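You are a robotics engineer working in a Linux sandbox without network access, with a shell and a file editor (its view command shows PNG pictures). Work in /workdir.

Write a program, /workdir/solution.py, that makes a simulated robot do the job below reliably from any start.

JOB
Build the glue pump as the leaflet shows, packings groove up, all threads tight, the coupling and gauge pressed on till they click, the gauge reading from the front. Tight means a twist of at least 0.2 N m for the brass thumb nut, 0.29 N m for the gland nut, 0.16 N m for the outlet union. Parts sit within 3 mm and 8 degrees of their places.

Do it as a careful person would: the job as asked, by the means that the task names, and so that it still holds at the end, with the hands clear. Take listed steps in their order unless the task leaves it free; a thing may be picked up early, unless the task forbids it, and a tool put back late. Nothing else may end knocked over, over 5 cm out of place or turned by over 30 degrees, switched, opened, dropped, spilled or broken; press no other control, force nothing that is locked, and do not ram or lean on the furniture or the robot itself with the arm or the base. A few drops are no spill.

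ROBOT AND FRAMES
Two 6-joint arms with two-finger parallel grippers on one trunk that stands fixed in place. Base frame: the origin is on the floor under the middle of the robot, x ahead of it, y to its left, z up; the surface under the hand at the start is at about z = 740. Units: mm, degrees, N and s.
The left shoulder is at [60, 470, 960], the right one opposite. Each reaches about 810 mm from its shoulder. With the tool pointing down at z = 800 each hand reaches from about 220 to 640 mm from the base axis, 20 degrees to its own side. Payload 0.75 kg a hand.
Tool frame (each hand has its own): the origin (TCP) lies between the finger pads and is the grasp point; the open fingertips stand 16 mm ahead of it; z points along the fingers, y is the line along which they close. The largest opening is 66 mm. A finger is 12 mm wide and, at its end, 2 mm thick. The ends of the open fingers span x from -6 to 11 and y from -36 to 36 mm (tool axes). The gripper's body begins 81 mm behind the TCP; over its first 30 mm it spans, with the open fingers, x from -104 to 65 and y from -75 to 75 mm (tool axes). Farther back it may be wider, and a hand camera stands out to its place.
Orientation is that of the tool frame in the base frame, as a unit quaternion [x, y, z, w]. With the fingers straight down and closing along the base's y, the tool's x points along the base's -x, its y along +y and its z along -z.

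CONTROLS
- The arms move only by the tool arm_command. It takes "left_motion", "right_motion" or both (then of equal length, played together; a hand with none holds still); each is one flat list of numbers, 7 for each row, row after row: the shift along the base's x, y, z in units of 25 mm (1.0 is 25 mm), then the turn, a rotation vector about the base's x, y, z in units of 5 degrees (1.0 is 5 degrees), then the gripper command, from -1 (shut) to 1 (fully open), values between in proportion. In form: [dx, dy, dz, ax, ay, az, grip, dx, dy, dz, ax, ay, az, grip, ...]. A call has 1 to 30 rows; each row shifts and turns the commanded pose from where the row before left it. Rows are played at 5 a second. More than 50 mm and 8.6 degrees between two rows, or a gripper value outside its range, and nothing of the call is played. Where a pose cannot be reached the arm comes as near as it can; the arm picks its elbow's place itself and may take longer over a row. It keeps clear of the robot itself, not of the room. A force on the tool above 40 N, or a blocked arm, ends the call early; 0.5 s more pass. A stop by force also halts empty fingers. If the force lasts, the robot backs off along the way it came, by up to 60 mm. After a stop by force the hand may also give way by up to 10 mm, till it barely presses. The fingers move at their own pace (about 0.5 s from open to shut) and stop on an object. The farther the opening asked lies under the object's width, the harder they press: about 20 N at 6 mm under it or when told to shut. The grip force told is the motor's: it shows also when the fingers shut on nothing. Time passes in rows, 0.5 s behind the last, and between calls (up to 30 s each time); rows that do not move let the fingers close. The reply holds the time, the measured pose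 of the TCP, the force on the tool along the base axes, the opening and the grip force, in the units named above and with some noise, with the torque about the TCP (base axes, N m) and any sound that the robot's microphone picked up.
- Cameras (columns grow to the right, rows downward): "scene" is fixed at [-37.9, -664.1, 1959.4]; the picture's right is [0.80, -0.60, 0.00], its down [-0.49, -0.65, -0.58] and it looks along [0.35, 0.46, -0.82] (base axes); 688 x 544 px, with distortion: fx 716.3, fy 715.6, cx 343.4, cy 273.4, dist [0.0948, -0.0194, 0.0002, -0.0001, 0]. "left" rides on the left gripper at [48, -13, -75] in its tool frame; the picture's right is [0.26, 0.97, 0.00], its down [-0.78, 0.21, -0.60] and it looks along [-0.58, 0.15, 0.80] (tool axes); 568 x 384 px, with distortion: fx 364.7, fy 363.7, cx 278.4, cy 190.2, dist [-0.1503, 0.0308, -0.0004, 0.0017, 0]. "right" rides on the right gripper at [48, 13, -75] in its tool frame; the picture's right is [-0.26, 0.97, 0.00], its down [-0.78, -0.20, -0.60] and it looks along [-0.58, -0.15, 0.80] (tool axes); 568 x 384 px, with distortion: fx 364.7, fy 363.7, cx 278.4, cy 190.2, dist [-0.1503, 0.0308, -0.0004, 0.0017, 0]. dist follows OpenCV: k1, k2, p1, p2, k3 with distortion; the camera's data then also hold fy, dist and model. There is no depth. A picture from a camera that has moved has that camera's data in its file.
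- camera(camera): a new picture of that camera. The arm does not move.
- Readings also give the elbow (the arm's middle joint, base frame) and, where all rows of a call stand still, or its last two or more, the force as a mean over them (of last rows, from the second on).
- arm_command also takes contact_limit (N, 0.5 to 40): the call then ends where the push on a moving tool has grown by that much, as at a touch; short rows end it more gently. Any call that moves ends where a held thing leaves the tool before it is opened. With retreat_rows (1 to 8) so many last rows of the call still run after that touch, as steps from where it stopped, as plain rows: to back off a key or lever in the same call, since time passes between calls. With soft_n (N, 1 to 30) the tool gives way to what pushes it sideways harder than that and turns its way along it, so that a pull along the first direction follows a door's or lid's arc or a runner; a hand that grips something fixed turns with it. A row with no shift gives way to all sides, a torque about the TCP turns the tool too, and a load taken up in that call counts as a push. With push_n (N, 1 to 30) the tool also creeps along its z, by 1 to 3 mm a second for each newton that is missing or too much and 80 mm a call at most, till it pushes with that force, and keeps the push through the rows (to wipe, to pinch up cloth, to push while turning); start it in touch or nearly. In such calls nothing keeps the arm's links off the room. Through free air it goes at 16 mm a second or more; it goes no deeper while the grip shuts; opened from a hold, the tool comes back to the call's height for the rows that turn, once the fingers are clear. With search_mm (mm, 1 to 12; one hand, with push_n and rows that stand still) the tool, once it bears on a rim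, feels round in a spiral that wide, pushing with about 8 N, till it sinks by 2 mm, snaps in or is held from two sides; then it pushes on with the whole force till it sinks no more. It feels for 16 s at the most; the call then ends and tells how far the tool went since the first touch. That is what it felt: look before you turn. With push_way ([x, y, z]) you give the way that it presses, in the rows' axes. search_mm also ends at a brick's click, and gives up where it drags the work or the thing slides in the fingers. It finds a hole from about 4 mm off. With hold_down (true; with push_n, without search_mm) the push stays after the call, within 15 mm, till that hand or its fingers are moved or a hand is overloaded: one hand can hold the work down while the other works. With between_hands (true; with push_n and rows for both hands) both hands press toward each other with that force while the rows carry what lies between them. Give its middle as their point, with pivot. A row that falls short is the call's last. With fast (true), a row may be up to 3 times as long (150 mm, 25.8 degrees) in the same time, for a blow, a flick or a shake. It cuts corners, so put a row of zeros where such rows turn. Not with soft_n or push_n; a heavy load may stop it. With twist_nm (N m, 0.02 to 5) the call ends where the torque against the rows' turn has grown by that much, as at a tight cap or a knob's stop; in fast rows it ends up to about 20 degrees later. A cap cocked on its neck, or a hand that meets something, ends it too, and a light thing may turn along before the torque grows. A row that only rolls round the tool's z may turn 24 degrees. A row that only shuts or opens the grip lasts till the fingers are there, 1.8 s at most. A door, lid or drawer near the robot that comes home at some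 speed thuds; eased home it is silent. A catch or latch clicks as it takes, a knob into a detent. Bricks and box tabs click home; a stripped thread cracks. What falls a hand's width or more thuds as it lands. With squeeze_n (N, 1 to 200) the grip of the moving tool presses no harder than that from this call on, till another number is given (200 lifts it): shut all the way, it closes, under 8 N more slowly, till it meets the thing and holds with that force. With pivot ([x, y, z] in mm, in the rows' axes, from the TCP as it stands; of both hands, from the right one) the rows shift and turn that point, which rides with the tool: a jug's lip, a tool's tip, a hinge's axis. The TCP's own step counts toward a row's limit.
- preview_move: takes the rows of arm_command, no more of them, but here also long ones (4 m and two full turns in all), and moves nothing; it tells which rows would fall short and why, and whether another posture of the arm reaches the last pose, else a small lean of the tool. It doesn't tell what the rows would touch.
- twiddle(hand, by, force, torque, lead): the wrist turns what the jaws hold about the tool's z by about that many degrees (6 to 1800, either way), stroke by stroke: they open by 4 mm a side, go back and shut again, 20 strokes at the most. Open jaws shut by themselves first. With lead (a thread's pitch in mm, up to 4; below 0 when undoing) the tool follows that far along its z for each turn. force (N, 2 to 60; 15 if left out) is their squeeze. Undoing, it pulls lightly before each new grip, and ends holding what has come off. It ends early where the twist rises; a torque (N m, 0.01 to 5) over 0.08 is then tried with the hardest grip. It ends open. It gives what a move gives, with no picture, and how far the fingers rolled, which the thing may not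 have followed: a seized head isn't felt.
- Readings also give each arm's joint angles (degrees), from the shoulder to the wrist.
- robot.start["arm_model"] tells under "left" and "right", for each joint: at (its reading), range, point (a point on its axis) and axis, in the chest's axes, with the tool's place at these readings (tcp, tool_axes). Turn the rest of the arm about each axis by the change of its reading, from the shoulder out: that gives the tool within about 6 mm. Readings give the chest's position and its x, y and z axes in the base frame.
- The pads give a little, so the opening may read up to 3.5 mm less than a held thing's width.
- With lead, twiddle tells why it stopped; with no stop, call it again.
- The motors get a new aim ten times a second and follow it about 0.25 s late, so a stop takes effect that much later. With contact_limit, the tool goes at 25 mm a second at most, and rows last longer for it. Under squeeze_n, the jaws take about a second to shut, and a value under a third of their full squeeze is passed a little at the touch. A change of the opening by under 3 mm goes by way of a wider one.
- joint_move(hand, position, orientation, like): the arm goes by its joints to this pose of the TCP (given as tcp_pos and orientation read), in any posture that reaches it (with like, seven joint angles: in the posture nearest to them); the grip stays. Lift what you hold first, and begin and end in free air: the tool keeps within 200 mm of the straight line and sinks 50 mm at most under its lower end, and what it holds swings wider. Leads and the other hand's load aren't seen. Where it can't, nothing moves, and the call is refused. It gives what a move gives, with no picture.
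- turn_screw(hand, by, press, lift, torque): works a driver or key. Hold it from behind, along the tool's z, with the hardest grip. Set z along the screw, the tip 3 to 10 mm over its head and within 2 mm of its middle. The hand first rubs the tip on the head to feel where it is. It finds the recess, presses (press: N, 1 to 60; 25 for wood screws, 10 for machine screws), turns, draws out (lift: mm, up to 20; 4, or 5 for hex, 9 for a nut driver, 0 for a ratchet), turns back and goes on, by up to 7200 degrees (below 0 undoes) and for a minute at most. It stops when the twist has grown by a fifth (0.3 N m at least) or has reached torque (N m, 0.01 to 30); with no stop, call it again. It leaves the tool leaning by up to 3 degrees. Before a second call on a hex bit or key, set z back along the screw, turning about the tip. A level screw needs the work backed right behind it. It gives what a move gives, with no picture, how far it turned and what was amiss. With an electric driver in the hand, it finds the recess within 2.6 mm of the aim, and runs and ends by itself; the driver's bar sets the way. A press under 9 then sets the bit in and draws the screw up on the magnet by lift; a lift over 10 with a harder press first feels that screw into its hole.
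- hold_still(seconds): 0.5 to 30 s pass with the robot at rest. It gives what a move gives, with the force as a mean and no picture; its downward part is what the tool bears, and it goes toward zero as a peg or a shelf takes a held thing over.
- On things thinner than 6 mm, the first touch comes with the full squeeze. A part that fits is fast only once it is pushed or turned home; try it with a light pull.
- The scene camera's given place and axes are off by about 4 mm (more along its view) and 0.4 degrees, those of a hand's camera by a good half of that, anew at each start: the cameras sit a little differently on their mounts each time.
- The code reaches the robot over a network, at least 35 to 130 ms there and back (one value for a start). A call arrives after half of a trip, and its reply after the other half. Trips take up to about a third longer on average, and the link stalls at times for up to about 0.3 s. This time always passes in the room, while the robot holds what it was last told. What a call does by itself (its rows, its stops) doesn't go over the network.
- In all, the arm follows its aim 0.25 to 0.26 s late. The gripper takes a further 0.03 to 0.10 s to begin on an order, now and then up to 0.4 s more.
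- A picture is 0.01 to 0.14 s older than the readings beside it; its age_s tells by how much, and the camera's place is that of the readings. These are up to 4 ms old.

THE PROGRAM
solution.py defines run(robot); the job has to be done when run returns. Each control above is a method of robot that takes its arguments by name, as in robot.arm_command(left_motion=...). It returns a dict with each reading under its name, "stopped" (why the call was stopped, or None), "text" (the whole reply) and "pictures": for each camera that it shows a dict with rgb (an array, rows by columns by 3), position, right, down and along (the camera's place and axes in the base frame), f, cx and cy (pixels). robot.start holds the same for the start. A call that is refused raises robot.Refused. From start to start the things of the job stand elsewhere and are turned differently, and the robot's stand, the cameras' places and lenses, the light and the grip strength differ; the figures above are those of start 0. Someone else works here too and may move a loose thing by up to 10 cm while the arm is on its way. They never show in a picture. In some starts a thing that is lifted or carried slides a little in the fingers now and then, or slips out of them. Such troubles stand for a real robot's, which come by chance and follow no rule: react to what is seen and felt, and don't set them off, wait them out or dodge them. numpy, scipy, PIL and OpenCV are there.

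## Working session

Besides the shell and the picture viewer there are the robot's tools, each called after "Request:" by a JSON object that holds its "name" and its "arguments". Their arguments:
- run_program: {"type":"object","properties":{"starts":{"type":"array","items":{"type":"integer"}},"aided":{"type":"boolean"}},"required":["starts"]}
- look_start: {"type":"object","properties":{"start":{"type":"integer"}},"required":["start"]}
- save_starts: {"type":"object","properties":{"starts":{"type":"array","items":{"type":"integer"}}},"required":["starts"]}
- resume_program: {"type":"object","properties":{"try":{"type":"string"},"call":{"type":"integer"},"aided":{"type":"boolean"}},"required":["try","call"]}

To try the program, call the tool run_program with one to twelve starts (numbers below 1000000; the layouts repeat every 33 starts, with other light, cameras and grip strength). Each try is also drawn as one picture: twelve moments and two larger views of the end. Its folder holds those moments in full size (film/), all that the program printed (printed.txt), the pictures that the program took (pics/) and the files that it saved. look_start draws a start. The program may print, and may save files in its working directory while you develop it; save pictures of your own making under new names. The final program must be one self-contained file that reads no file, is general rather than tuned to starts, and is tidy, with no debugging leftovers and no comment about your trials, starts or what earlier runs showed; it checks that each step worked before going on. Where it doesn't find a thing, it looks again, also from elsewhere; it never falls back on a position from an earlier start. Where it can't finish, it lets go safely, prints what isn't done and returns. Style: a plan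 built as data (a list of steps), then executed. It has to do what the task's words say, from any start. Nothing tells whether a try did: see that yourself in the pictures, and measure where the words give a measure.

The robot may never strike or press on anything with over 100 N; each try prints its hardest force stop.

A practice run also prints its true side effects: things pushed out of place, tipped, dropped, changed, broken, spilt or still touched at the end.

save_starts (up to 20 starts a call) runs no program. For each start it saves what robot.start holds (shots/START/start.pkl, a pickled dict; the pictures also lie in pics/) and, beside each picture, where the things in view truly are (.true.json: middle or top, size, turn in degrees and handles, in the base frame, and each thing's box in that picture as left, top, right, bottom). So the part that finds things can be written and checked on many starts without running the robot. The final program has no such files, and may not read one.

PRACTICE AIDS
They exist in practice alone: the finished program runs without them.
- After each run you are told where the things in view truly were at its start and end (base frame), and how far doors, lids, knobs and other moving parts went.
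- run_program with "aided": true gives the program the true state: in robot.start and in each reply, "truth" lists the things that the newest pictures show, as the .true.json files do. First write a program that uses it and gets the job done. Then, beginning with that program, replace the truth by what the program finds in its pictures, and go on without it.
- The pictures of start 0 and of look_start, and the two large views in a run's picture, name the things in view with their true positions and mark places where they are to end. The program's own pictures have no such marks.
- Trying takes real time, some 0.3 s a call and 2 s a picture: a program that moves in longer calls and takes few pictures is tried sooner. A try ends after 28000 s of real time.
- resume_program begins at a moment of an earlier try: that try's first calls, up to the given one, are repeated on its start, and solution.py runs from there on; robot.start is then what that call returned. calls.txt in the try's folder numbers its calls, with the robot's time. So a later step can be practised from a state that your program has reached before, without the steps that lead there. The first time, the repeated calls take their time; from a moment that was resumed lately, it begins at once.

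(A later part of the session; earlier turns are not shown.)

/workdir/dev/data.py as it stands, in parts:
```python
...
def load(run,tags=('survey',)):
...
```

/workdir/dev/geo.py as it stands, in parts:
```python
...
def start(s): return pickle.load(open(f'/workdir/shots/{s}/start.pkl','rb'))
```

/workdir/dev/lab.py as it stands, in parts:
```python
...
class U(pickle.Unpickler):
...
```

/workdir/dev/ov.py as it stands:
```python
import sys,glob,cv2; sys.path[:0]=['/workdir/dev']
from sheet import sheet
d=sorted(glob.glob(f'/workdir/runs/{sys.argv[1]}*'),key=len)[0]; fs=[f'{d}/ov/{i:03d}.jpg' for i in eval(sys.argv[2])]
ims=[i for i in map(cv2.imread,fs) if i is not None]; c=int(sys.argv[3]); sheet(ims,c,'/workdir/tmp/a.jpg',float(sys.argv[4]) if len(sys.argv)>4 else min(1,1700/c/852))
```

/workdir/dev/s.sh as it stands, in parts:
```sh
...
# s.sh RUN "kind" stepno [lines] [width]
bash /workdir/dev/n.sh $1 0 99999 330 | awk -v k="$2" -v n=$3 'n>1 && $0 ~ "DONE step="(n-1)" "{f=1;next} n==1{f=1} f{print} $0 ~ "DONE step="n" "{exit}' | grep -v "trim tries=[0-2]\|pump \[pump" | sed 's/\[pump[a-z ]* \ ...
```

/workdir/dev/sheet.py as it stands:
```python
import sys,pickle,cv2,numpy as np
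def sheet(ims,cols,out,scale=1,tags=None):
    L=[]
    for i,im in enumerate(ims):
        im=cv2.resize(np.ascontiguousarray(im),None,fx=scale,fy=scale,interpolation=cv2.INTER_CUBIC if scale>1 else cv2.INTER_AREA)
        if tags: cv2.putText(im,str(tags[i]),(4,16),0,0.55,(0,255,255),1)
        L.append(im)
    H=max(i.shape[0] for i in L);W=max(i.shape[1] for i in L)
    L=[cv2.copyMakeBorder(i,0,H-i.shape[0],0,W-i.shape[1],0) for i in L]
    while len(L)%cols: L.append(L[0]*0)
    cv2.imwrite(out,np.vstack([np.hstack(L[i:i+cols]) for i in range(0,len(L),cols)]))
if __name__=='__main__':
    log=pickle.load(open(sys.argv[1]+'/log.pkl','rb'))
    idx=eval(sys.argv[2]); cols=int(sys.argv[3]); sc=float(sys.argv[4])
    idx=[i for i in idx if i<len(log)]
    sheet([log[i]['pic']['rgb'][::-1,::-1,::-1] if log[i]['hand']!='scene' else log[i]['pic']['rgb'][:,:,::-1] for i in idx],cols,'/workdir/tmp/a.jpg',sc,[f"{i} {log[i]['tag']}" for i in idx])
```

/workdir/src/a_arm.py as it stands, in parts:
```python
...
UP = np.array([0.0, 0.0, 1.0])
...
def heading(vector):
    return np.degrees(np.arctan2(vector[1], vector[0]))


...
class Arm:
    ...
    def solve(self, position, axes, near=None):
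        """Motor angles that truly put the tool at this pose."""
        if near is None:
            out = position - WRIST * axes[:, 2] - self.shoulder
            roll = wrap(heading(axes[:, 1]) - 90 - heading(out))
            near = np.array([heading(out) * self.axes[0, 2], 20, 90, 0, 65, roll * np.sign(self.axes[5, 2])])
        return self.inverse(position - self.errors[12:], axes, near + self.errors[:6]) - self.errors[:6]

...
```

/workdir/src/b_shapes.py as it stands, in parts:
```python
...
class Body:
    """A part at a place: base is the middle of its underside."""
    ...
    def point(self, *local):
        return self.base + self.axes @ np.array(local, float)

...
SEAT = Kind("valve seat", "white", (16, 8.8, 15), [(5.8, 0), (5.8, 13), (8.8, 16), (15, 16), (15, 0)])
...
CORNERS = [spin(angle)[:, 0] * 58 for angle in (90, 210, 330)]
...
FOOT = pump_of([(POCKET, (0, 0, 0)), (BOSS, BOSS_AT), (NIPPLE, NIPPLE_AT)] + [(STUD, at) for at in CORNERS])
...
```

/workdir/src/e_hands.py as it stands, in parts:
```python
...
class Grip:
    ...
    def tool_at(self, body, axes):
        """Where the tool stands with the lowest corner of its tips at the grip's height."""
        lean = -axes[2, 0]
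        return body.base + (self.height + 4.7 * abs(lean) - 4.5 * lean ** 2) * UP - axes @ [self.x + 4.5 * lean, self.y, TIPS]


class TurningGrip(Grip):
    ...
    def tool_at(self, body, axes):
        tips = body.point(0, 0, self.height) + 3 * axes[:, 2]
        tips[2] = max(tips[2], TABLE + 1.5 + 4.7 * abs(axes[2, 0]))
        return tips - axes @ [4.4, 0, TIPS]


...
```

```bash
cd /workdir; cat dev/n.sh dev/s.sh; ls runs/036_start31; for s in 35 60 1 4 9 11 16 57 26 31; do echo "== $s"; grep -h "inspect \[\(gauge\|coupling\|outlet\|gland\)" runs/036_start$s/notes.txt | sed 's/\[pump foot[^]]*\]//; s/all=.*truth/truth/' | cut -c1-190; done
```

```text
#!/bin/bash
# notes of a run: n.sh RUN_start from to [width]
d=/workdir/runs/$1; sed 's/np.float64//g; s/np.int64//g; s/  */ /g; s/(the readings are from after the stop)//; s/; the commanded pose is now the measured one//' $d/notes.txt | awk -v a=${2:-0} -v b=${3:-99999} '$1>=a && $1<=b' | cut -c1-${4:-200}
#!/bin/bash
# s.sh RUN "kind" stepno [lines] [width]
bash /workdir/dev/n.sh $1 0 99999 330 | awk -v k="$2" -v n=$3 'n>1 && $0 ~ "DONE step="(n-1)" "{f=1;next} n==1{f=1} f{print} $0 ~ "DONE step="n" "{exit}' | grep -v "trim tries=[0-2]\|pump \[pump" | sed 's/\[pump[a-z ]* \[[^]]*\] \(s[0-9.]*\)[^]]*\]/P\1/; s/\[[a-z][a-z ]* \[[^]]*\] \(s[0-9.]*\) \(v[0-9.]*\)\]/\1 \2/; s/cost=((\([0-9]*\)[^,]*,/c\1/; s/all=.*truth//; s/least=.*//' | cut -c1-${5:-125} | head -${4:-30}
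calls.txt
cp_1.pkl
cp_10.pkl
cp_11.pkl
cp_12.pkl
cp_13.pkl
cp_14.pkl
cp_15.pkl
cp_16.pkl
cp_17.pkl
cp_18.pkl
cp_19.pkl
cp_2.pkl
cp_3.pkl
cp_4.pkl
cp_5.pkl
cp_6.pkl
cp_7.pkl
cp_8.pkl
cp_9.pkl
film
film.png
follow.txt
notes.txt
ov
pics
printed.txt
replies.txt
solution.py
== 35
818 inspect [gland nut [423.6 144.1 869.0] s0.73 v0.94]  s0.00 v0.00] d=[-0.1  0.4  6.5] tilt=0.59 truth=nut(420,141,140 t0 y8) #94
860 inspect [gland nut [423.5 144.0 863.8] s0.74 v0.94]  s0.00 v0.00] d=[-0.2  0.3  0.8] tilt=0.76 truth=nut(420,141,134 t0 y77) #96
890 inspect [gland nut [423.7 143.9 863.5] s0.76 v0.94]  s0.00 v0.00] d=[-0.2  0.3  0.6] tilt=0.74 truth=nut(420,141,134 t0 y19) #98
899 inspect [gland nut [423.4 144.0 863.5] s0.77 v0.94]  s0.00 v0.00] d=[-0.1  0.3  0.5] tilt=0.58 truth=nut(420,141,134 t0 y8) #100
918 inspect [gland nut [423.8 144.0 863.2] s0.75 v0.94]  s0.00 v0.00] d=[-0.1  0.3  0.4] tilt=0.71 truth=nut(420,141,134 t0 y-1) #102
957 inspect [coupling [424.1 143.5 894.6] s0.71 v1.00]  s0.00 v0.00] d=[ 0.3 -0.4  3.2] tilt=1.24 truth=coupling(419,141,168 t1 y-74) #108
967 inspect [coupling [424.2 143.7 889.9] s0.67 v1.00]  s0.00 v0.00] d=[ 0.1 -0.0 -1.1] tilt=0.94 truth=coupling(419,141,163 t1 y-74) #110
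1048 inspect [outlet union [375.4  58.3 764.1] s0.58 v1.00]  s0.00 v0.00] d=[-0.9  0.4  1.6] tilt=0.14 truth=union(371,57,47 t0 y96) #127
1118 inspect [outlet union [374.8  58.5 759.1] s0.61 v1.00]  s0.00 v0.00] d=[ 0.1  0.8 -1.3] tilt=0.19 truth= #129
1132 inspect [outlet union [375.0  58.7 759.8] s0.61 v1.00]  s0.00 v0.00] d=[ 0.2  0.6 -0.9] tilt=0.26 truth= #131
1164 inspect [gauge [489.1 213.7 772.2] s0.46 v1.00]  s0.00 v0.00] d=[ 0.5 -1.1  6.1] tilt=0.00 truth=gauge(485,214,42 t0 y-123) #137
1176 inspect [gauge [487.3 213.3 771.9] s0.42 v1.00]  s0.00 v0.00] d=[-1.2 -1.1  4.9] tilt=0.00 truth=gauge(484,214,41 t0 y-130) #139
1179 inspect [gauge [486.9 212.7 772.4] s0.45 v1.00]  s0.00 v0.00] d=[-1.4 -1.4  5.3] tilt=0.00 truth=gauge(484,214,41 t0 y-130) #141
1188 inspect [gauge [487.3 212.8 772.0] s0.46 v1.00]  s0.00 v0.00] d=[-1.4 -1.5  5.1] tilt=0.00 truth=gauge(485,214,41 t0 y-133) #143
1191 inspect [gauge [486.8 212.7 772.3] s0.45 v1.00]  s0.00 v0.00] d=[-1.4 -1.3  5.2] tilt=0.00 truth=gauge(485,214,41 t0 y-133) #145
1200 inspect [gauge [488.7 213.2 771.4] s0.45 v1.00]  s0.00 v0.00] d=[-0.1 -1.1  4.4] tilt=0.00 truth=gauge(485,214,41 t0 y-133) #147
== 60
810 inspect [gland nut [352.0 119.3 869.5] s0.72 v0.94]  s0.00 v0.00] d=[-0.2  0.7  6.8] tilt=0.42 truth= #98
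851 inspect [gland nut [352.1 119.2 863.7] s0.78 v0.94]  s0.00 v0.00] d=[-0.3  0.8  1.0] tilt=0.32 truth= #100
864 inspect [gland nut [352.1 119.2 863.6] s0.80 v0.94]  s0.00 v0.00] d=[-0.4  0.8  1.1] tilt=0.37 truth= #102
902 inspect [coupling [352.6 118.7 895.1] s0.56 v1.00]  s0.00 v0.00] d=[ 0.4 -0.6  3.8] tilt=1.94 truth= #108
914 inspect [coupling [352.7 118.2 890.5] s0.61 v1.00]  s0.00 v0.00] d=[ 0.3 -0.6 -0.5] tilt=1.52 truth= #110
999 inspect [outlet union [360.1  20.7 765.1] s0.58 v1.00]  s0.00 v0.00] d=[-1.4 -0.2  3.0] tilt=0.72 truth= #127
1085 inspect [outlet union [360.5  20.7 761.0] s0.55 v1.00]  s0.00 v0.00] d=[-0.8  0.2 -0.3] tilt=1.11 truth= #129
1095 inspect [outlet union [360.2  19.7 758.9] s0.40 v1.00]  s0.00 v0.00] d=[-2.1 -0.6 -2.1] tilt=2.86 truth= #131
1140 inspect [gauge [364.7 212.7 772.4] s0.37 v1.00]  s0.00 v0.00] d=[-0.4 -0.1  5.2] tilt=0.00 truth= #137
1151 inspect [gauge [365.6 212.1 770.9] s0.42 v1.00]  s0.00 v0.00] d=[ 0.7 -0.7  4.1] tilt=0.00 truth= #139
1154 inspect [gauge [366.0 212.0 770.9] s0.45 v1.00]  s0.00 v0.00] d=[ 1.0 -1.1  3.9] tilt=0.00 truth= #141
1162 inspect [gauge [366.1 212.6 770.9] s0.42 v1.00]  s0.00 v0.00] d=[ 0.9 -0.2  3.8] tilt=0.00 truth= #143
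== 1
869 inspect [gland nut [432.0 102.2 868.9] s0.75 v0.94]  s0.00 v0.00] d=[-0.1  0.5  6.5] tilt=0.96 truth=nut(432,98,140 t0 y-125) #98
917 inspect [gland nut [431.9 102.7 863.1] s0.76 v0.94]  s0.00 v0.00] d=[-0.2  0.9  0.8] tilt=1.03 truth=nut(432,98,134 t0 y-126) #100
937 inspect [gland nut [431.9 102.4 862.9] s0.78 v0.94]  s0.00 v0.00] d=[-0.3  0.7  0.7] tilt=0.56 truth=nut(432,98,134 t0 y-136) #102
978 inspect [coupling [431.5 101.6 895.8] s0.75 v1.00]  s0.00 v0.00] d=[-0.6 -0.6  4.6] tilt=0.94 truth= #108
995 inspect [coupling [431.5 102.0 890.2] s0.73 v1.00]  s0.00 v0.00] d=[-0.6 -0.2 -1.1] tilt=1.61 truth= #110
1084 inspect [outlet union [434.6   4.5 764.7] s0.82 v1.00]  s0.00 v0.00] d=[-0.1  0.6  4.3] tilt=0.44 truth= #122
1172 inspect [outlet union [433.6   4.3 760.9] s0.60 v1.00]  s0.00 v0.00] d=[-0.1  0.3  0.6] tilt=0.53 truth= #124
1199 inspect [outlet union [433.6   4.1 760.5] s0.62 v1.00]  s0.00 v0.00] d=[ 0.2 -0.1  0.6] tilt=0.55 truth= #126
1239 inspect [gauge [449.3 195.4 772.9] s0.42 v1.00]  s0.00 v0.00] d=[-0.3 -0.2  5.5] tilt=0.00 truth= #132
1251 inspect [gauge [449.9 196.9 766.1] s0.35 v1.00]  s0.00 v0.00] d=[ 0.4  1.3 -1.1] tilt=0.00 truth= #134
== 4
940 inspect [gland nut [425.3 170.8 868.9] s0.74 v0.94]  s0.00 v0.00] d=[-0.0  0.3  6.8] tilt=0.36 truth= #105
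986 inspect [gland nut [425.2 171.1 862.8] s0.78 v0.94]  s0.00 v0.00] d=[-0.1  0.4  0.6] tilt=0.22 truth= #107
1003 inspect [gland nut [425.2 170.7 862.8] s0.79 v0.94]  s0.00 v0.00] d=[-0.0  0.3  0.7] tilt=0.23 truth= #109
1048 inspect [coupling [426.9 170.1 896.2] s0.65 v1.00]  s0.00 v0.00] d=[ 1.2 -0.6  5.6] tilt=2.34 truth= #115
1060 inspect [coupling [426.1 170.5 889.9] s0.61 v1.00]  s0.00 v0.00] d=[ 0.7 -0.2 -0.4] tilt=1.50 truth= #117
1119 inspect [outlet union [434.1  73.0 763.9] s0.63 v1.00]  s0.00 v0.00] d=[-1.4 -0.1  2.4] tilt=0.02 truth= #128
1190 inspect [outlet union [433.8  73.2 759.5] s0.64 v1.00]  s0.00 v0.00] d=[-0.6  0.5 -0.1] tilt=0.18 truth= #130
1204 inspect [outlet union [433.8  72.9 759.9] s0.62 v1.00]  s0.00 v0.00] d=[-0.6  0.5  0.0] tilt=0.31 truth= #132
1247 inspect [gauge [437.1 266.3 773.0] s0.39 v1.00]  s0.00 v0.00] d=[-0.9  0.5  6.1] tilt=0.00 truth= #138
1257 inspect [gauge [437.8 266.5 766.5] s0.31 v1.00]  s0.00 v0.00] d=[-0.2  0.8 -0.5] tilt=0.00 truth= #140
1259 inspect [gauge [436.4 267.7 764.4] s0.81 v1.00]  s0.00 v0.00] d=[-0.1  0.8 -0.6] tilt=0.00 truth= #142
1263 inspect [gauge [437.8 266.8 766.7] s0.30 v1.00]  s0.00 v0.00] d=[-0.2  0.8 -0.1] tilt=0.00 truth= #144
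1265 inspect [gauge [436.4 267.5 764.7] s0.78 v1.00]  s0.00 v0.00] d=[-1.0  0.6 -0.6] tilt=0.00 truth= #146
1278 inspect [gauge [437.7 267.2 766.6] s0.30 v1.00]  s0.00 v0.00] d=[ 0.0  0.9 -0.3] tilt=0.00 truth= #148
1280 inspect [gauge [435.6 267.5 764.6] s0.80 v1.00]  s0.00 v0.00] d=[-1.5  0.5 -0.6] tilt=0.00 truth= #150
== 9
916 inspect [gland nut [428.6 133.2 869.2] s0.77 v0.94]  s0.00 v0.00] d=[-0.0  0.4  6.8] tilt=0.14 truth= #108
959 inspect [gland nut [428.6 133.7 863.0] s0.79 v0.94]  s0.00 v0.00] d=[-0.1  0.3  0.9] tilt=0.14 truth= #110
973 inspect [gland nut [428.4 133.6 863.1] s0.80 v0.94]  s0.00 v0.00] d=[-0.1  0.2  1.0] tilt=0.40 truth= #112
1017 inspect [coupling [429.2 133.5 895.4] s0.68 v1.00]  s0.00 v0.00] d=[ 0.6 -0.2  4.7] tilt=0.29 truth= #118
1027 inspect [coupling [428.9 133.4 890.2] s0.71 v1.00]  s0.00 v0.00] d=[ 0.4  0.0 -0.4] tilt=0.67 truth= #120
1101 inspect [outlet union [330.7 130.6 764.0] s0.63 v1.00]  s0.00 v0.00] d=[0.4 1.3 2.7] tilt=0.18 truth= #131
1151 inspect [outlet union [331.1 129.1 758.7] s0.21 v1.00]  s0.00 v0.00] d=[-0.7  0.7 -2.0] tilt=0.99 truth= #133
1153 inspect [outlet union [330.9 131.3 761.6] s0.72 v1.00]  s0.00 v0.00] d=[ 1.0 -0.1  1.3] tilt=0.48 truth= #135
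1200 inspect [outlet union [330.7 131.1 759.9] s0.69 v1.00]  s0.00 v0.00] d=[ 0.7  1.1 -0.5] tilt=0.24 truth= #137
1240 inspect [gauge [523.7 116.4 766.1] s0.79 v0.91]  s0.00 v0.00] d=[0.2 0.3 0.4] tilt=0.00 truth= #143
1249 inspect [gauge [524.3 116.9 765.1] s0.78 v0.96]  s0.00 v0.00] d=[ 0.6  0.0 -0.7] tilt=0.00 truth= #145
== 11
1007 inspect [gland nut [475.8  81.8 869.9] s0.73 v0.94]  s0.00 v0.00] d=[-0.2  0.3  7.4] tilt=0.55 truth= #114
1068 inspect [gland nut [475.7  82.1 864.3] s0.80 v0.94]  s0.00 v0.00] d=[-0.3  0.3  1.7] tilt=0.65 truth= #116
1083 inspect [gland nut [475.6  81.9 864.3] s0.78 v0.94]  s0.00 v0.00] d=[-0.3  0.3  1.4] tilt=0.61 truth= #118
1119 inspect [coupling [477.7  80.6 892.2] s0.44 v1.00]  s0.00 v0.00] d=[ 1.5 -1.1  0.6] tilt=4.69 truth= #124
1134 inspect [coupling [477.4  81.1 890.8] s0.68 v1.00]  s0.00 v0.00] d=[ 1.2 -0.7 -1.2] tilt=4.35 truth= #126
1335 inspect [gauge [460.4 180.7 765.8] s0.71 v1.00]  s0.00 v0.00] d=[-0.2  0.3 -0.3] tilt=0.00 truth= #153
1348 inspect [gauge [460.2 180.3 765.2] s0.73 v1.00]  s0.00 v0.00] d=[-1.3  1.2 -1.9] tilt=0.00 truth= #155
== 16
1112 inspect [outlet union [493.1  56.7 766.4] s0.62 v1.00]  s0.00 v0.00] d=[ 0.8 -1.7  6.2] tilt=0.77 truth= #102
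1188 inspect [outlet union [493.2  57.0 761.9] s0.60 v1.00]  s0.00 v0.00] d=[ 0.8 -1.3  1.8] tilt=0.46 truth= #104
1220 inspect [outlet union [493.2  57.0 761.7] s0.62 v1.00]  s0.00 v0.00] d=[ 0.7 -0.8  1.8] tilt=0.17 truth= #106
1273 inspect [gauge [ 486.5 -138.1  767.3] s0.62 v1.00]  s0.00 v0.00] d=[-0.2  0.7  1.7] tilt=0.00 truth= #112
1292 inspect [gauge [ 486.2 -138.1  766.4] s0.61 v1.00]  s0.00 v0.00] d=[1.4 0.5 0.7] tilt=0.00 truth= #114
== 57
1135 inspect [gland nut [495.5 103.1 868.4] s0.72 v0.94]  s0.00 v0.00] d=[-0.2  0.1  6.8] tilt=0.22 truth=nut(498,100,140 t0 y-7) #105
1202 inspect [gland nut [495.3 103.0 862.1] s0.76 v0.94]  s0.00 v0.00] d=[-0.3  0.1  0.7] tilt=0.36 truth=nut(498,100,134 t0 y-14) #107
1218 inspect [gland nut [495.3 103.1 862.5] s0.76 v0.94]  s0.00 v0.00] d=[-0.3  0.1  0.7] tilt=0.23 truth=nut(498,100,134 t0 y-19) #109
1254 inspect [coupling [496.0 102.6 894.0] s0.67 v1.00]  s0.00 v0.00] d=[ 0.2 -0.2  3.9] tilt=0.65 truth=coupling(498,100,168 t1 y-79) #115
1264 inspect [coupling [495.9 102.8 889.4] s0.66 v1.00]  s0.00 v0.00] d=[ 0.1 -0.1 -0.6] tilt=0.72 truth=coupling(498,100,163 t1 y-78) #117
1337 inspect [outlet union [511.0   7.0 766.7] s0.69 v1.00]  s0.00 v0.00] d=[-1.0  1.0  6.1] tilt=0.52 truth= #128
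1457 inspect [outlet union [510.5   6.7 762.5] s0.71 v1.00]  s0.00 v0.00] d=[-1.0  1.0  2.0] tilt=0.61 truth= #130
1486 inspect [outlet union [510.3   6.7 761.7] s0.70 v1.00]  s0.00 v0.00] d=[-0.9  0.2  1.5] tilt=0.65 truth= #132
1523 inspect [gauge [499.0 201.0 765.5] s0.77 v1.00]  s0.00 v0.00] d=[ 0.3  0.5 -2.0] tilt=0.00 truth=gauge(503,198,42 t0 y-89) #138
1533 inspect [gauge [499.3 200.4 764.6] s0.76 v1.00]  s0.00 v0.00] d=[ 1.2 -0.2 -0.9] tilt=0.00 truth=gauge(503,198,41 t0 y-86) #140
== 26
1089 inspect [gland nut [465.2 107.7 868.9] s0.77 v0.94]  s0.00 v0.00] d=[-0.3  0.4  6.8] tilt=0.41 truth=nut(461,108,140 t0 y111) #109
1139 inspect [gland nut [464.9 107.9 862.8] s0.81 v0.94]  s0.00 v0.00] d=[-0.3  0.5  0.7] tilt=0.39 truth=nut(461,108,134 t0 y95) #111
1156 inspect [gland nut [464.9 107.7 862.6] s0.81 v0.94]  s0.00 v0.00] d=[-0.3  0.4  0.8] tilt=0.36 truth=nut(461,108,134 t0 y94) #113
1193 inspect [coupling [465.8 107.3 894.1] s0.68 v1.00]  s0.00 v0.00] d=[ 0.9 -0.6  3.6] tilt=3.00 truth= #119
1205 inspect [coupling [466.1 107.1 889.5] s0.68 v1.00]  s0.00 v0.00] d=[ 1.0 -0.6 -1.4] tilt=2.46 truth= #121
1269 inspect [outlet union [501.1  16.9 765.0] s0.75 v1.00]  s0.00 v0.00] d=[-1.5  0.9  5.1] tilt=0.58 truth= #132
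1419 inspect [outlet union [500.9  16.7 760.9] s0.72 v1.00]  s0.00 v0.00] d=[-1.5  1.0  1.1] tilt=0.63 truth= #134
1494 inspect [outlet union [499.3  16.2 760.6] s0.72 v1.00]  s0.00 v0.00] d=[-1.6  1.0  0.9] tilt=0.52 truth= #136
1539 inspect [gauge [450.3 201.4 773.1] s0.45 v1.00]  s0.00 v0.00] d=[ 0.1 -0.8  5.9] tilt=0.00 truth= #142
1549 inspect [gauge [450.1 203.5 765.8] s0.33 v1.00]  s0.00 v0.00] d=[ 0.1  1.0 -1.3] tilt=0.00 truth= #144
1551 inspect [gauge [446.8 203.7 764.0] s0.81 v1.00]  s0.00 v0.00] d=[-1.5  1.0 -1.2] tilt=0.00 truth= #146
1554 inspect [gauge [450.4 203.1 765.9] s0.35 v1.00]  s0.00 v0.00] d=[ 0.4  0.8 -1.1] tilt=0.00 truth= #148
1566 inspect [gauge [450.4 203.2 766.0] s0.36 v1.00]  s0.00 v0.00] d=[ 0.4  0.7 -1.0] tilt=0.00 truth= #150
== 31
1109 inspect [gland nut [471.1  17.6 867.2] s0.86 v0.91]  s0.00 v0.00] d=[-0.9  1.0  5.2] tilt=3.21 truth=nut(468,15,140 t0 y96) #92
1195 inspect [gland nut [470.8  17.5 861.6] s0.90 v0.91]  s0.00 v0.00] d=[-0.8  0.7 -0.5] tilt=2.57 truth=nut(468,15,134 t0 y85) #94
1214 inspect [gland nut [470.6  16.7 862.3] s0.84 v0.93]  s0.00 v0.00] d=[-0.8 -0.1  0.1] tilt=0.35 truth= #96
1237 inspect [coupling [470.8  16.8 891.7] s0.56 v1.00]  s0.00 v0.00] d=[-0.3  0.3  0.9] tilt=0.88 truth= #101
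1249 inspect [coupling [470.8  16.4 889.7] s0.81 v1.00]  s0.00 v0.00] d=[-0.1  0.1 -1.1] tilt=1.32 truth= #103
1321 inspect [outlet union [483.4 -79.5 764.8] s0.67 v1.00]  s0.00 v0.00] d=[-0.8  0.0  5.0] tilt=0.25 truth= #116
1419 inspect [outlet union [481.8 -79.8 760.3] s0.59 v1.00]  s0.00 v0.00] d=[-1.0  0.7  0.3] tilt=0.24 truth= #118
1432 inspect [outlet union [481.1 -79.9 760.3] s0.65 v1.00]  s0.00 v0.00] d=[-1.1  0.2  0.6] tilt=0.32 truth= #120
1484 inspect [gauge [481.2 113.8 767.2] s0.61 v1.00]  s0.00 v0.00] d=[0.3 1.1 1.3] tilt=0.00 truth= #126
1498 inspect [gauge [481.3 113.7 765.9] s0.64 v1.00]  s0.00 v0.00] d=[0.7 1.1 0.6] tilt=0.00 truth= #128
```

View /workdir/runs/036_start31/film.png

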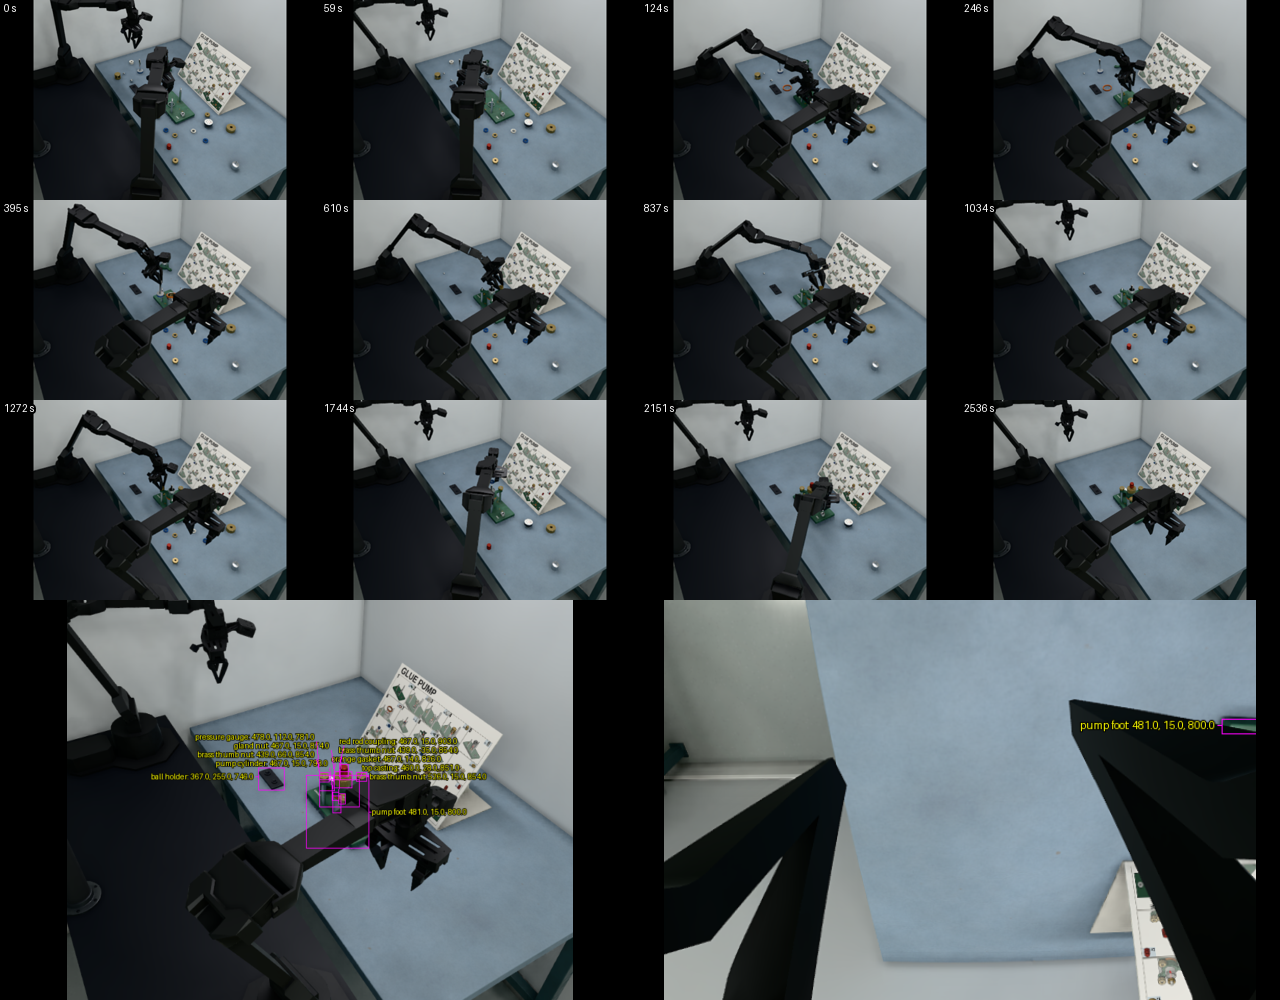

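```bash
cd /workdir; bash dev/n.sh 036_start51 0 140 230 | head -24; echo; bash dev/n.sh 036_start60 914 960 200 | head; grep -n "out of reach" runs/036_start60/replies.txt | head -3 | cut -c1-420
```

```text
45 survey views=20 found=20 wall=695.00
45 plan kind=valve seat arm=left lean=-12 cost=62.02 relay=None
48 pick [valve seat [527.3 142.6 740.0] s0.78 v1.00] moved=[-0.7 -1.0 -0.0] yaw=-0.00 tilt=0.00 truth=seat(530,138,8 t0 y14) #1
51 trim tries=1 miss=[-0.0 0.4]
52 descend tries=1 owed=11.94 miss=[ 1.8 -1.6 13.2]
54 TROUBLE why=the left fingers are shut on nothing
56 plan kind=valve seat arm=left lean=-12 cost=65.48 relay=None
59 pick [valve seat [527.3 142.5 739.9] s0.79 v1.00] moved=[-0.0 -0.0 -0.1] yaw=-0.00 tilt=0.40 truth=seat(530,138,8 t0 y14) #2
60 trim tries=0 miss=[0.8 0.4]
61 descend tries=1 owed=11.83 miss=[ 0.4 -1.1 13.3]
63 TROUBLE why=the left fingers are shut on nothing
65 plan kind=valve seat arm=left lean=-12 cost=71.63 relay=None
68 pick [valve seat [527.4 142.5 739.9] s0.79 v1.00] moved=[ 0.1 -0.0 0.0] yaw=-0.00 tilt=0.45 truth=seat(530,138,8 t0 y14) #3
69 trim tries=0 miss=[ 0.1 -0.5]
70 descend tries=1 owed=11.54 miss=[ 0.9 -0.4 12.9]
72 TROUBLE why=the left fingers are shut on nothing
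74 plan kind=valve seat arm=left lean=-12 cost=74.61 relay=None
77 pick [valve seat [527.5 142.6 739.9] s0.80 v1.00] moved=[ 0.1 0.1 -0.0] yaw=-0.00 tilt=0.44 truth=seat(530,138,8 t0 y14) #4
84 trim tries=6 miss=[0.2 0.4]
85 descend tries=1 owed=12.14 miss=[ 1.8 -2.1 13.2]
87 TROUBLE why=the left fingers are shut on nothing
89 plan kind=valve seat arm=left lean=-12 cost=62.43 relay=None
92 pick [valve seat [527.5 142.4 739.9] s0.80 v1.00] moved=[-0.0 -0.2 0.0] yaw=-0.00 tilt=0.46 truth=seat(530,138,8 t0 y14) #5
93 trim tries=0 miss=[-0.2 0.6]

914 pump [pump foot [352.4 118.8 739.5] s0.56 v0.72] [coupling [352.2 119.3 891.3] s0.00 v0.00] whole=0.54 local=[-0.0 0.3 0.0] moved=[ 0.1 -0.5 -0.2] yaw=0.01 #109
914 inspect [coupling [352.7 118.2 890.5] s0.61 v1.00] [pump foot [352.4 118.8 739.5] s0.00 v0.00] d=[ 0.3 -0.6 -0.5] tilt=1.52 all=0.61@-1 0.61@-1 0.33@5 0.31@6 0.23@11 0.23@14 truth= #110
914 DONE step=16 clock=1682.30
914 plan kind=small ball arm=left lean=-12 cost=107.15 relay=None
916 pick [small ball [216.5 372.5 740.0] s0.39 v1.00] moved=[0.1 0.2 0.0] yaw=0.07 tilt=0.00 truth=ball(226,368,15 t0 y52) #111
918 search [small ball [215.7 371.3 740.0] s0.74 v1.00] [small ball [215.7 371.3 740.0] s0.73 v1.00] ev=[13, 13] #112
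920 search [small ball [158.7 320.4 740.0] s0.19 v1.00] [small ball [214.6 369.3 740.0] s0.71 v1.00] [small ball [214.6 369.3 740.0] s0.72 v1.00] ev=[-3, 12, 12] #113
922 search [small ball [216.5 374.6 740.0] s0.57 v1.00] [small ball [157.9 330.9 740.0] s0.18 v1.00] [small ball [216.4 374.6 740.0] s0.57 v1.00] ev=[8, -3, 8] #114
924 search [small ball [215.7 369.9 740.0] s0.71 v1.00] [small ball [158.6 324.5 740.0] s0.26 v0.67] ev=[12, -1] #115
926 search [small ball [216.2 372.2 740.0] s0.68 v1.00] ev=[11] #116
941:941 arm_command {} t=1754.0 left hand out of reach, approached as far as the arm can: row 19 (row 19: joint 6 at its end (1 is at the shoulder); short by 7.0 mm and 4.0 degrees) | left joints allow a turn about the tool's z of: [350.0, 0.0]
944:944 arm_command {} t=1759.2 left hand out of reach, approached as far as the arm can: row 1 (row 1: joint 6 at its end (1 is at the shoulder); short by 13.0 mm and 1.0 degrees) | left joints allow a turn about the tool's z of: [350.0, 0.0]
947:947 arm_command {} t=1764.5 left hand out of reach, approached as far as the arm can: row 2 (row 2: joint 6 at its end (1 is at the shoulder); short by 29.0 mm and 0.0 degrees) | left joints allow a turn about the tool's z of: [350.0, 0.0]
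```

```bash
cd /workdir; python3 dev/ov.py 036_start51 "[1,2]" 2
```

```text
(no output)
```

View /workdir/tmp/a.jpg

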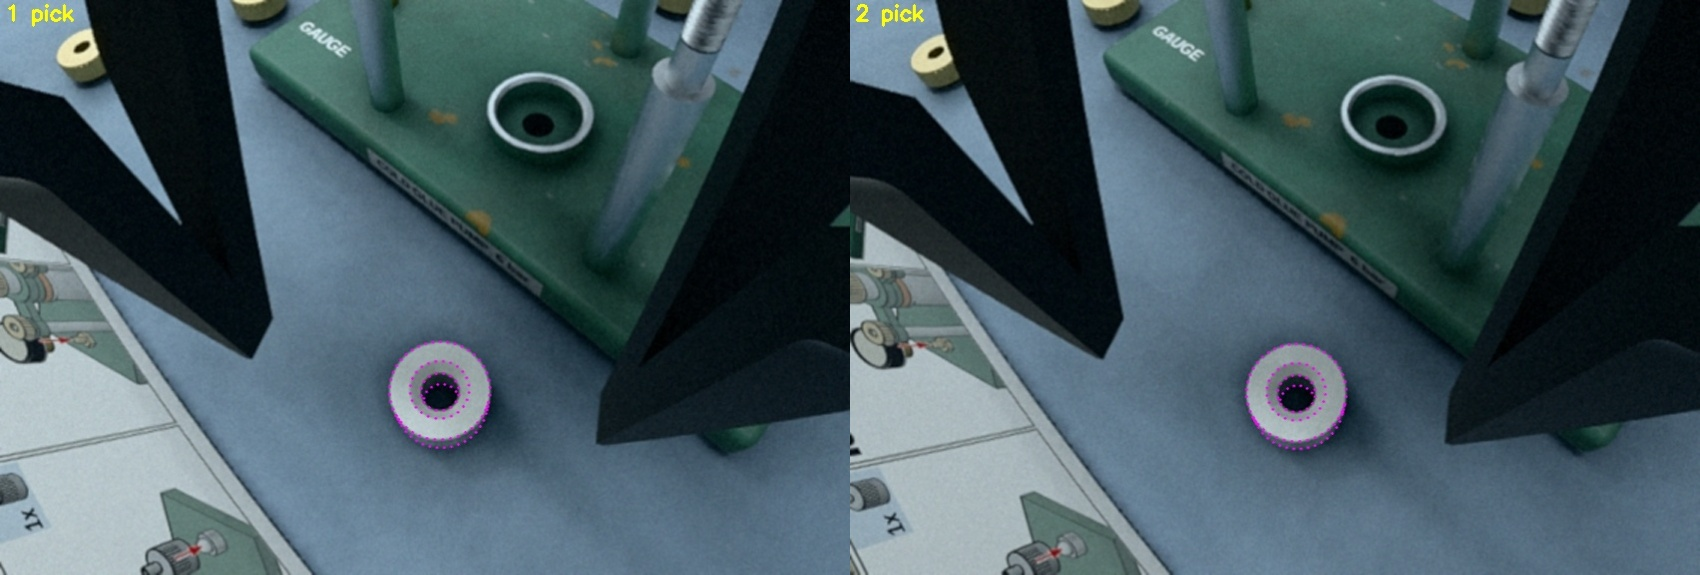

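```bash
cd /workdir; sed -n 50,53p runs/036_start51/calls.txt | cut -c1-300; grep "^5[01] " runs/036_start51/follow.txt | cut -c1-400; cat > tmp/k1.py <<'EOF'
import sys,pickle; sys.path[:0]=['/workdir/dev','/workdir/src']
import lab; from f_job import *
import lab
class R: start=None
n,job=lab.U(open('/workdir/runs/036_start51/cp_1.pkl','rb')).load()
tag,v,bs=pickle.load(open('/workdir/runs/036_start51/ov/001.pkl','rb'))
arm=v.arm; pump=job.world.pump; seat=Body(SEAT,*bs[0][1:]); print(pump.base,pump.heading(),v.hand.round(2))
pump=v.fit(Body(FOOT,pump.base,pump.axes),reach=6,doubt=(3,3,2,.01,.01,1)); print(pump.base,pump.support)
axes=v.hand; p=GRIPS[SEAT].tool_at(seat,axes)
for up in 0,13:
  for c in CORNERS:
    print(up,((pump.point(*c[:2],121)-p-up*UP)@axes).round(1))
print(arm.solve(p,axes))
EOF
python3 tmp/k1.py
```

```text
50 103.8 s arm_command
51 105.4 s arm_command
52 107.2 s arm_command
53 108.0 s arm_command
50 l n9 want=1.18,3.22,4.96,-0.44,-8.60,2.37 daim=1.50,5.83,5.13,-0.68,-8.56,2.72 got=1.31,3.35,4.77,-0.20,-8.61,1.80 lead=0.01,-0.44,-0.06,-0.24,-0.14,0.47 sag=-0.11,-1.15,-0.52,0.00,0.00,-0.01 fr=0.13,0.93,0.37,0.12,0.15,0.19 q=39.65,53.59,58.45,-11.49,63.16,-103.80
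[433.6  99.6 739.5] -268.88746468814566 [[ 0.8  0.5  0.2]
 [ 0.5 -0.9  0.1]
 [ 0.2 -0.0 -1.0]]
[432.3  99.8 740.0] 0.46496581911346396
0 [-124.3  -41.6 -124.9]
0 [ -75.0   45.4 -115.0]
0 [ -26.2  -41.7 -103.6]
13 [-127.1  -41.5 -112.2]
13 [ -77.8   45.5 -102.3]
13 [-28.9 -41.5 -90.9]
[  39.7   55.7   57.7  -12.3   62.5 -102.1]
```

```bash
cd /workdir; bash dev/n.sh 036_start60 926 975 200 | head -20; awk '$1>=926 && $1<=946' runs/036_start60/follow.txt | sed 's/daim=[^ ]*//; s/sag=.*q=/q=/; s/lead=[^ ]*//' | cut -c1-200; python3 -c "
import pickle,numpy as np; s=pickle.load(open('shots/0/start.pkl','rb')); print(s['arm_model']['left']['range'])"; echo; grep -n "out of reach" runs/036_start{9,11,16}/replies.txt | cut -c1-300
```

```text
926 search [small ball [216.2 372.2 740.0] s0.68 v1.00] ev=[11] #116
928 search ev=[] #117
930 search [small ball [420.1 196.0 740.0] s0.20 v1.00] [small ball [655.6 212.3 740.0] s0.63 v1.00] [small ball [757.0 206.9 740.0] s0.64 v0.80] ev=[-3, 10, 8] #118
930 plan kind=small ball arm=left lean=43 cost=141.52 relay=[530.0 310.0 740.0]
932 pick [small ball [658.2 224.4 740.0] s0.17 v1.00] moved=[ 2.6 12.1 -0.0] yaw=-0.07 tilt=0.01 truth= #119
935 search [small ball [820.4 260.8 740.0] s0.16 v1.00] [small ball [651.5 207.7 740.0] s0.57 v1.00] ev=[-4, 8] #120
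937 search [small ball [840.4 267.9 740.0] s0.12 v1.00] [small ball [418.1 190.6 740.0] s0.15 v1.00] [small ball [415.4 -6.1 740.0] s0.24 v1.00] ev=[-5, -4, -2] #121
940 search [small ball [744.2 260.6 740.0] s0.48 v1.00] [small ball [419.9 186.5 740.0] s0.15 v1.00] [small ball [684.1 216.1 740.0] s0.43 v1.00] ev=[5, -4, 4] #122
940 plan kind=small ball arm=left lean=43 cost=172.02 relay=[550.0 410.0 740.0]
941 TROUBLE why=the left arm was stopped: it fell short
942 plan kind=small ball arm=left lean=43 cost=172.89 relay=[550.0 350.0 740.0]
944 TROUBLE why=the left arm was stopped: it fell short
945 plan kind=small ball arm=left lean=43 cost=174.60 relay=[550.0 350.0 740.0]
947 TROUBLE why=the left arm was stopped: it fell short
948 plan kind=small ball arm=left lean=43 cost=180.05 relay=[550.0 410.0 740.0]
950 TROUBLE why=the left arm was stopped: it fell short
951 plan kind=small ball arm=left lean=43 cost=178.78 relay=[550.0 350.0 740.0]
953 TROUBLE why=the left arm was stopped: it fell short
954 plan kind=small ball arm=left lean=43 cost=200.97 relay=[310.0 -70.0 740.0]
956 TROUBLE why=the left arm was stopped: it fell short
927 l n11 want=8.94,41.29,-49.53,10.71,-15.31,-36.06  got=9.12,41.58,-49.11,10.70,-15.35,-35.80  q=36.23,24.12,70.93,12.41,70.41,-38.80
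929 l n7 want=7.87,-1.11,-1.91,-28.05,22.06,-25.82  got=7.51,-0.95,-2.45,-27.80,22.19,-26.00  q=43.73,23.17,68.48,-15.39,92.60,-64.80
931 l n16 want=-22.26,15.68,-1.61,18.86,-42.03,-85.75  got=-22.30,15.76,-1.66,19.00,-41.89,-85.70  q=21.43,38.93,66.82,3.61,50.71,-150.50
934 l n32 want=5.97,0.46,-21.23,-0.06,52.64,156.38  got=6.04,0.38,-21.17,-0.52,52.65,156.20  q=27.48,39.30,45.65,3.09,103.35,5.70
936 l n13 want=-3.71,-15.49,24.44,-11.70,-16.70,-73.13  got=-3.68,-15.57,24.64,-11.69,-17.08,-72.90  q=23.79,23.73,70.29,-8.60,86.28,-67.20
939 l n30 want=9.41,18.58,-31.93,23.34,11.29,150.75  got=9.42,18.81,-32.29,23.41,11.49,150.60  q=33.22,42.54,38.00,14.80,97.77,83.40
942 l n5 want=0.00,-1.19,-1.10,0.97,1.47,-2.01  got=-0.09,-1.38,-0.04,0.89,0.46,-2.10  q=33.85,27.19,86.00,-47.09,57.90,173.10
945 l n5 want=0.00,-1.21,-1.16,1.00,1.55,-2.05  got=0.09,-3.33,-0.45,0.79,1.22,-1.70  q=35.17,21.22,90.64,-46.29,58.42,173.10
[[-175.0, 175.0], [-104.0, 70.0], [0.0, 0.0], [2.0, 178.0], [-175.0, 175.0], [-105.0, 126.0], [-175.0, 175.0]]

runs/036_start9/replies.txt:220:220 arm_command {} t=384.3 left hand out of reach, approached as far as the arm can: row 28 (row 28: joint 6 at its end (1 is at the shoulder); short by 5.0 mm and 5.0 degrees) | left joints allow a turn about the tool's z of: [350.0, 0.0]
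runs/036_start11/replies.txt:1279:1279 arm_command {} t=2350.6 right hand out of reach, approached as far as the arm can: row 5 (row 5: joint 2 at its end (1 is at the shoulder); short by 3.0 mm and 0.0 degrees) | right joints allow a turn about the tool's z of: [200.0, -140.0]
runs/036_start16/replies.txt:1034:1034 arm_command {} t=1820.2 left hand out of reach, approached as far as the arm can: row 21 (row 21: joint 6 at its end (1 is at the shoulder); short by 9.0 mm and 4.0 degrees) | left joints allow a turn about the tool's z of: [350.0, 0.0] | stops so far: 10, the 
runs/036_start16/replies.txt:1039:1039 arm_command {} t=1828.5 left hand out of reach, approached as far as the arm can: row 5 (row 5: joint 6 at its end (1 is at the shoulder); short by 24.0 mm and 1.0 degrees) | left joints allow a turn about the tool's z of: [350.0, 0.0] | stops so far: 10, the h
```

```bash
cd /workdir; bash dev/n.sh 036_start11 1134 1300 210 | grep -v "trim\|descend" | sed 's/\[pump foot \[[^]]*\]/P/g' | head -60; awk '$1>=1270 && $1<=1282' runs/036_start11/follow.txt | sed 's/daim=[^ ]*//; s/sag=.*q=/q=/; s/lead=[^ ]*//' | cut -c1-200
```

```text
1134 pump P s0.60 v0.69] [coupling [476.2 81.7 891.7] s0.00 v0.00] whole=0.52 local=[ 0.0 -0.1 0.0] moved=[0.0 0.1 0.3] yaw=-0.09 #125
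1134 inspect [coupling [477.4 81.1 890.8] s0.68 v1.00] P s0.00 v0.00] d=[ 1.2 -0.7 -1.2] tilt=4.35 all=0.68@-1 0.36@3 0.35@4 0.24@10 0.22@12 0.24@16 truth= #126
1134 DONE step=16 clock=2089.40
1134 plan kind=small ball arm=left lean=0 cost=0.74 relay=[310.0 70.0 740.0]
1136 pick [small ball [340.9 388.1 740.0] s0.68 v1.00] moved=[-0.5 -0.1 -0.0] yaw=-0.07 tilt=0.00 truth=ball(335,392,7 t0 y-132) #127
1141 grip opening=12.20 force=32.60 miss=[ 0.1 -0.5 -0.4]
1150 plan kind=small ball arm=right lean=29 cost=51.43 relay=None
1153 pick [small ball [312.1 68.0 740.0] s0.66 v1.00] moved=[ 2.1 -2.0 -0.0] yaw=-0.03 tilt=0.00 truth=ball(307,73,7 t2 y177) #128
1165 grip opening=12.20 force=32.90 miss=[-2.9 0.4 -1.6]
1168 held [small ball [515.4 -14.9 800.2] s0.40 v0.56] moved=[-2.2 -0.7 1.2] tilt=[-0.0 -0.0 -0.0] #129
1168 pump P s0.58 v0.88] [small ball [515.4 -14.9 800.2] s0.00 v0.00] whole=0.48 local=[-0.1 -0.0 0.0] moved=[-1.4 0.1 -0.7] yaw=0.81 #130
1183 laid d=[0.8 0.7 2.3] F=[-2.0 -2.4 -1.0] op=12.20
1188 pump P s0.44 v0.86] [small ball [510.4 -9.9 769.7] s0.00 v0.00] whole=0.41 local=[ 0.3 -0.1 -0.1] moved=[ 0.5 -1.3 0.6] yaw=0.25 #131
1188 inspect [small ball [511.1 -10.9 774.0] s0.68 v1.00] P s0.00 v0.00] d=[-0.2 0.2 3.6] tilt=0.83 all=0.49@-1 0.68@4 0.67@5 0.51@9 0.37@12 0.37@15 truth=ball(506,-3,37 t47 y151) #1
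1188 TROUBLE why=it sits too high
1189 plan kind=small ball arm=right lean=29 cost=71.07 relay=None
1192 pick [small ball [511.3 -10.7 774.0] s0.67 v1.00] moved=[ 0.2 0.2 -0.0] yaw=-74.61 tilt=0.00 truth=ball(506,-3,37 t47 y151) #133
1200 grip opening=12.20 force=33.10 miss=[-0.8 -0.4 -2.3]
1203 held [small ball [504.5 -18.1 803.2] s0.34 v0.53] moved=[ 4.2 -0.5 -2.8] tilt=[-0.0 -0.0 0.0] #134
1203 pump P s0.57 v0.94] [small ball [504.5 -18.1 803.2] s0.00 v0.00] whole=0.47 local=[-0.1 -0.0 0.0] moved=[-0.6 1.5 -0.1] yaw=-0.33 #135
1212 laid d=[0.3 0.6 2.7] F=[-0.5 0.2 1.5] op=12.20
1217 pump P s0.44 v0.84] [small ball [510.2 -9.8 770.2] s0.00 v0.00] whole=0.39 local=[ 0.3 -0.1 -0.1] moved=[ 0.6 -1.7 0.4] yaw=0.54 #136
1217 inspect [small ball [511.2 -11.0 774.8] s0.61 v1.00] P s0.00 v0.00] d=[-0.4 0.1 4.2] tilt=0.39 all=0.45@-1 0.61@5 0.59@6 0.50@10 0.52@11 0.32@16 truth=ball(506,-3,37 t52 y161) #
1217 TROUBLE why=it sits too high
1218 plan kind=small ball arm=right lean=29 cost=72.35 relay=None
1221 pick [small ball [511.4 -10.9 774.8] s0.65 v1.00] moved=[ 0.1 0.1 -0.0] yaw=-74.68 tilt=0.00 truth=ball(506,-3,37 t52 y161) #138
1230 grip opening=12.20 force=33.20 miss=[-0.7 -1.1 -2.2]
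1234 held [small ball [515.3 -10.5 800.4] s0.22 v0.60] moved=[-5.9 -2.1 3.0] tilt=[ 0.0 -0.0 -0.0] #139
1234 pump P s0.54 v0.97] [small ball [509.7 -14.6 800.1] s0.00 v0.00] whole=0.46 local=[-0.1 0.0 0.0] moved=[-0.5 1.6 -0.8] yaw=-0.39 #140
1243 laid d=[-0.2 0.3 3.2] F=[-17.3 -14.7 2.2] op=12.20
1248 pump P s0.40 v0.84] [small ball [510.5 -9.8 769.8] s0.00 v0.00] whole=0.37 local=[ 0.1 -0.0 -0.0] moved=[-0.0 -1.1 0.1] yaw=0.02 #141
1248 inspect [small ball [510.5 -10.7 772.8] s0.68 v1.00] P s0.00 v0.00] d=[0.1 0.1 2.9] tilt=0.84 all=0.63@1 0.68@3 0.66@4 0.51@7 0.40@12 0.31@16 truth=ball(506,-3,37 t36 y-170) #14
1248 DONE step=17 clock=2295.50
1248 plan kind=outlet union arm=right lean=29 cost=64.61 relay=None
1251 pick [outlet union [ 272.3 -263.3 740.0] s0.65 v1.00] moved=[0.1 0.2 0.0] yaw=-0.00 tilt=0.00 truth= #143
1262 grip opening=29.10 force=33.30 miss=[ 0.2 -0.6 -0.0]
1265 held [outlet union [511.5 -18.0 796.8] s0.60 v0.77] moved=[-1.1 -0.3 -0.0] tilt=[ 0.0 -0.3 -0.2] #144
1265 pump P s0.71 v0.67] [outlet union [511.5 -18.0 796.8] s0.00 v0.00] whole=0.37 local=[-0.3 -0.5 -0.0] moved=[-0.1 1.0 0.2] yaw=-0.03 #145
1275 hover d=[0.9 2.6 3.6] F=[-17.8 -15.2 0.8] op=29.10
1276 sunk d=[-0.9 1.1 -4.6] F=[-6.3 -3.9 2.2] op=29.10
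1279 TROUBLE why=the right arm was stopped: it fell short
1279 TROUBLE why=the right hand does not reach [513.0 -17.0 825.0]
1279 TROUBLE why=the right hand does not reach [513.0 -17.0 825.0]
1279 TROUBLE why=the right hand does not reach [513.0 -17.0 825.0]
1279 TROUBLE why=the right hand does not reach [513.0 -17.0 825.0]
1279 TROUBLE why=the right hand does not reach [513.0 -17.0 825.0]
1279 TROUBLE why=the right hand does not reach [513.0 -17.0 825.0]
1279 TROUBLE why=the right hand does not reach [513.0 -17.0 825.0]
1279 TROUBLE why=the right hand does not reach [513.0 -17.0 825.0]
1279 IMPASSE why=9 attempts at the outlet union failed
1283 held [outlet union [380.9 126.2 834.6] s0.30 v0.76] moved=[ 6.4 1.6 -3.3] tilt=[-0.0 0.8 -0.0] #146
1283 pump P s0.79 v0.66] [outlet union [380.9 126.2 834.6] s0.00 v0.00] whole=0.40 local=[-0.2 -0.2 -0.0] moved=[ 1.2 -0.6 0.3] yaw=-0.02 #147
1283 TROUBLE why=the right hand does not reach [407.0 140.0 859.0]
1293 plan kind=gauge arm=right lean=15 cost=4.91 relay=[290.0 30.0 740.0]
1296 pick [gauge [ 567.8 -239.2 740.0] s0.65 v1.00] moved=[ 1.0 -0.8 -0.0] yaw=-116.00 tilt=0.00 truth= #148
1270 r n1 want=-0.19,2.41,-4.75,-0.30,2.31,0.49  got=-0.27,2.79,-5.95,-0.29,3.45,0.30  q=40.57,58.73,42.10,18.22,61.79,-30.60
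1273 r n1 want=0.07,3.05,-6.05,-0.36,2.89,0.89  got=0.08,4.10,-8.70,-0.31,4.59,1.20  q=40.57,63.43,32.28,17.69,69.26,-28.80
1275 r n1 want=-0.14,3.51,-7.00,-0.23,3.43,0.74  got=-0.11,5.29,-11.62,-0.10,5.87,1.00  q=40.48,69.67,19.65,17.50,77.54,-27.70
1280 r n3 want=-0.01,-11.47,16.79,0.28,-5.17,-1.33  got=-0.00,-13.52,18.91,1.10,-6.87,-2.50  q=40.17,57.80,37.11,18.52,74.02,-29.70
1282 r n11 want=19.69,1.71,-3.88,-12.72,-15.15,22.96  got=19.67,-0.37,-1.03,-11.78,-16.39,21.80  q=59.84,56.89,38.69,7.31,55.79,-8.60
```

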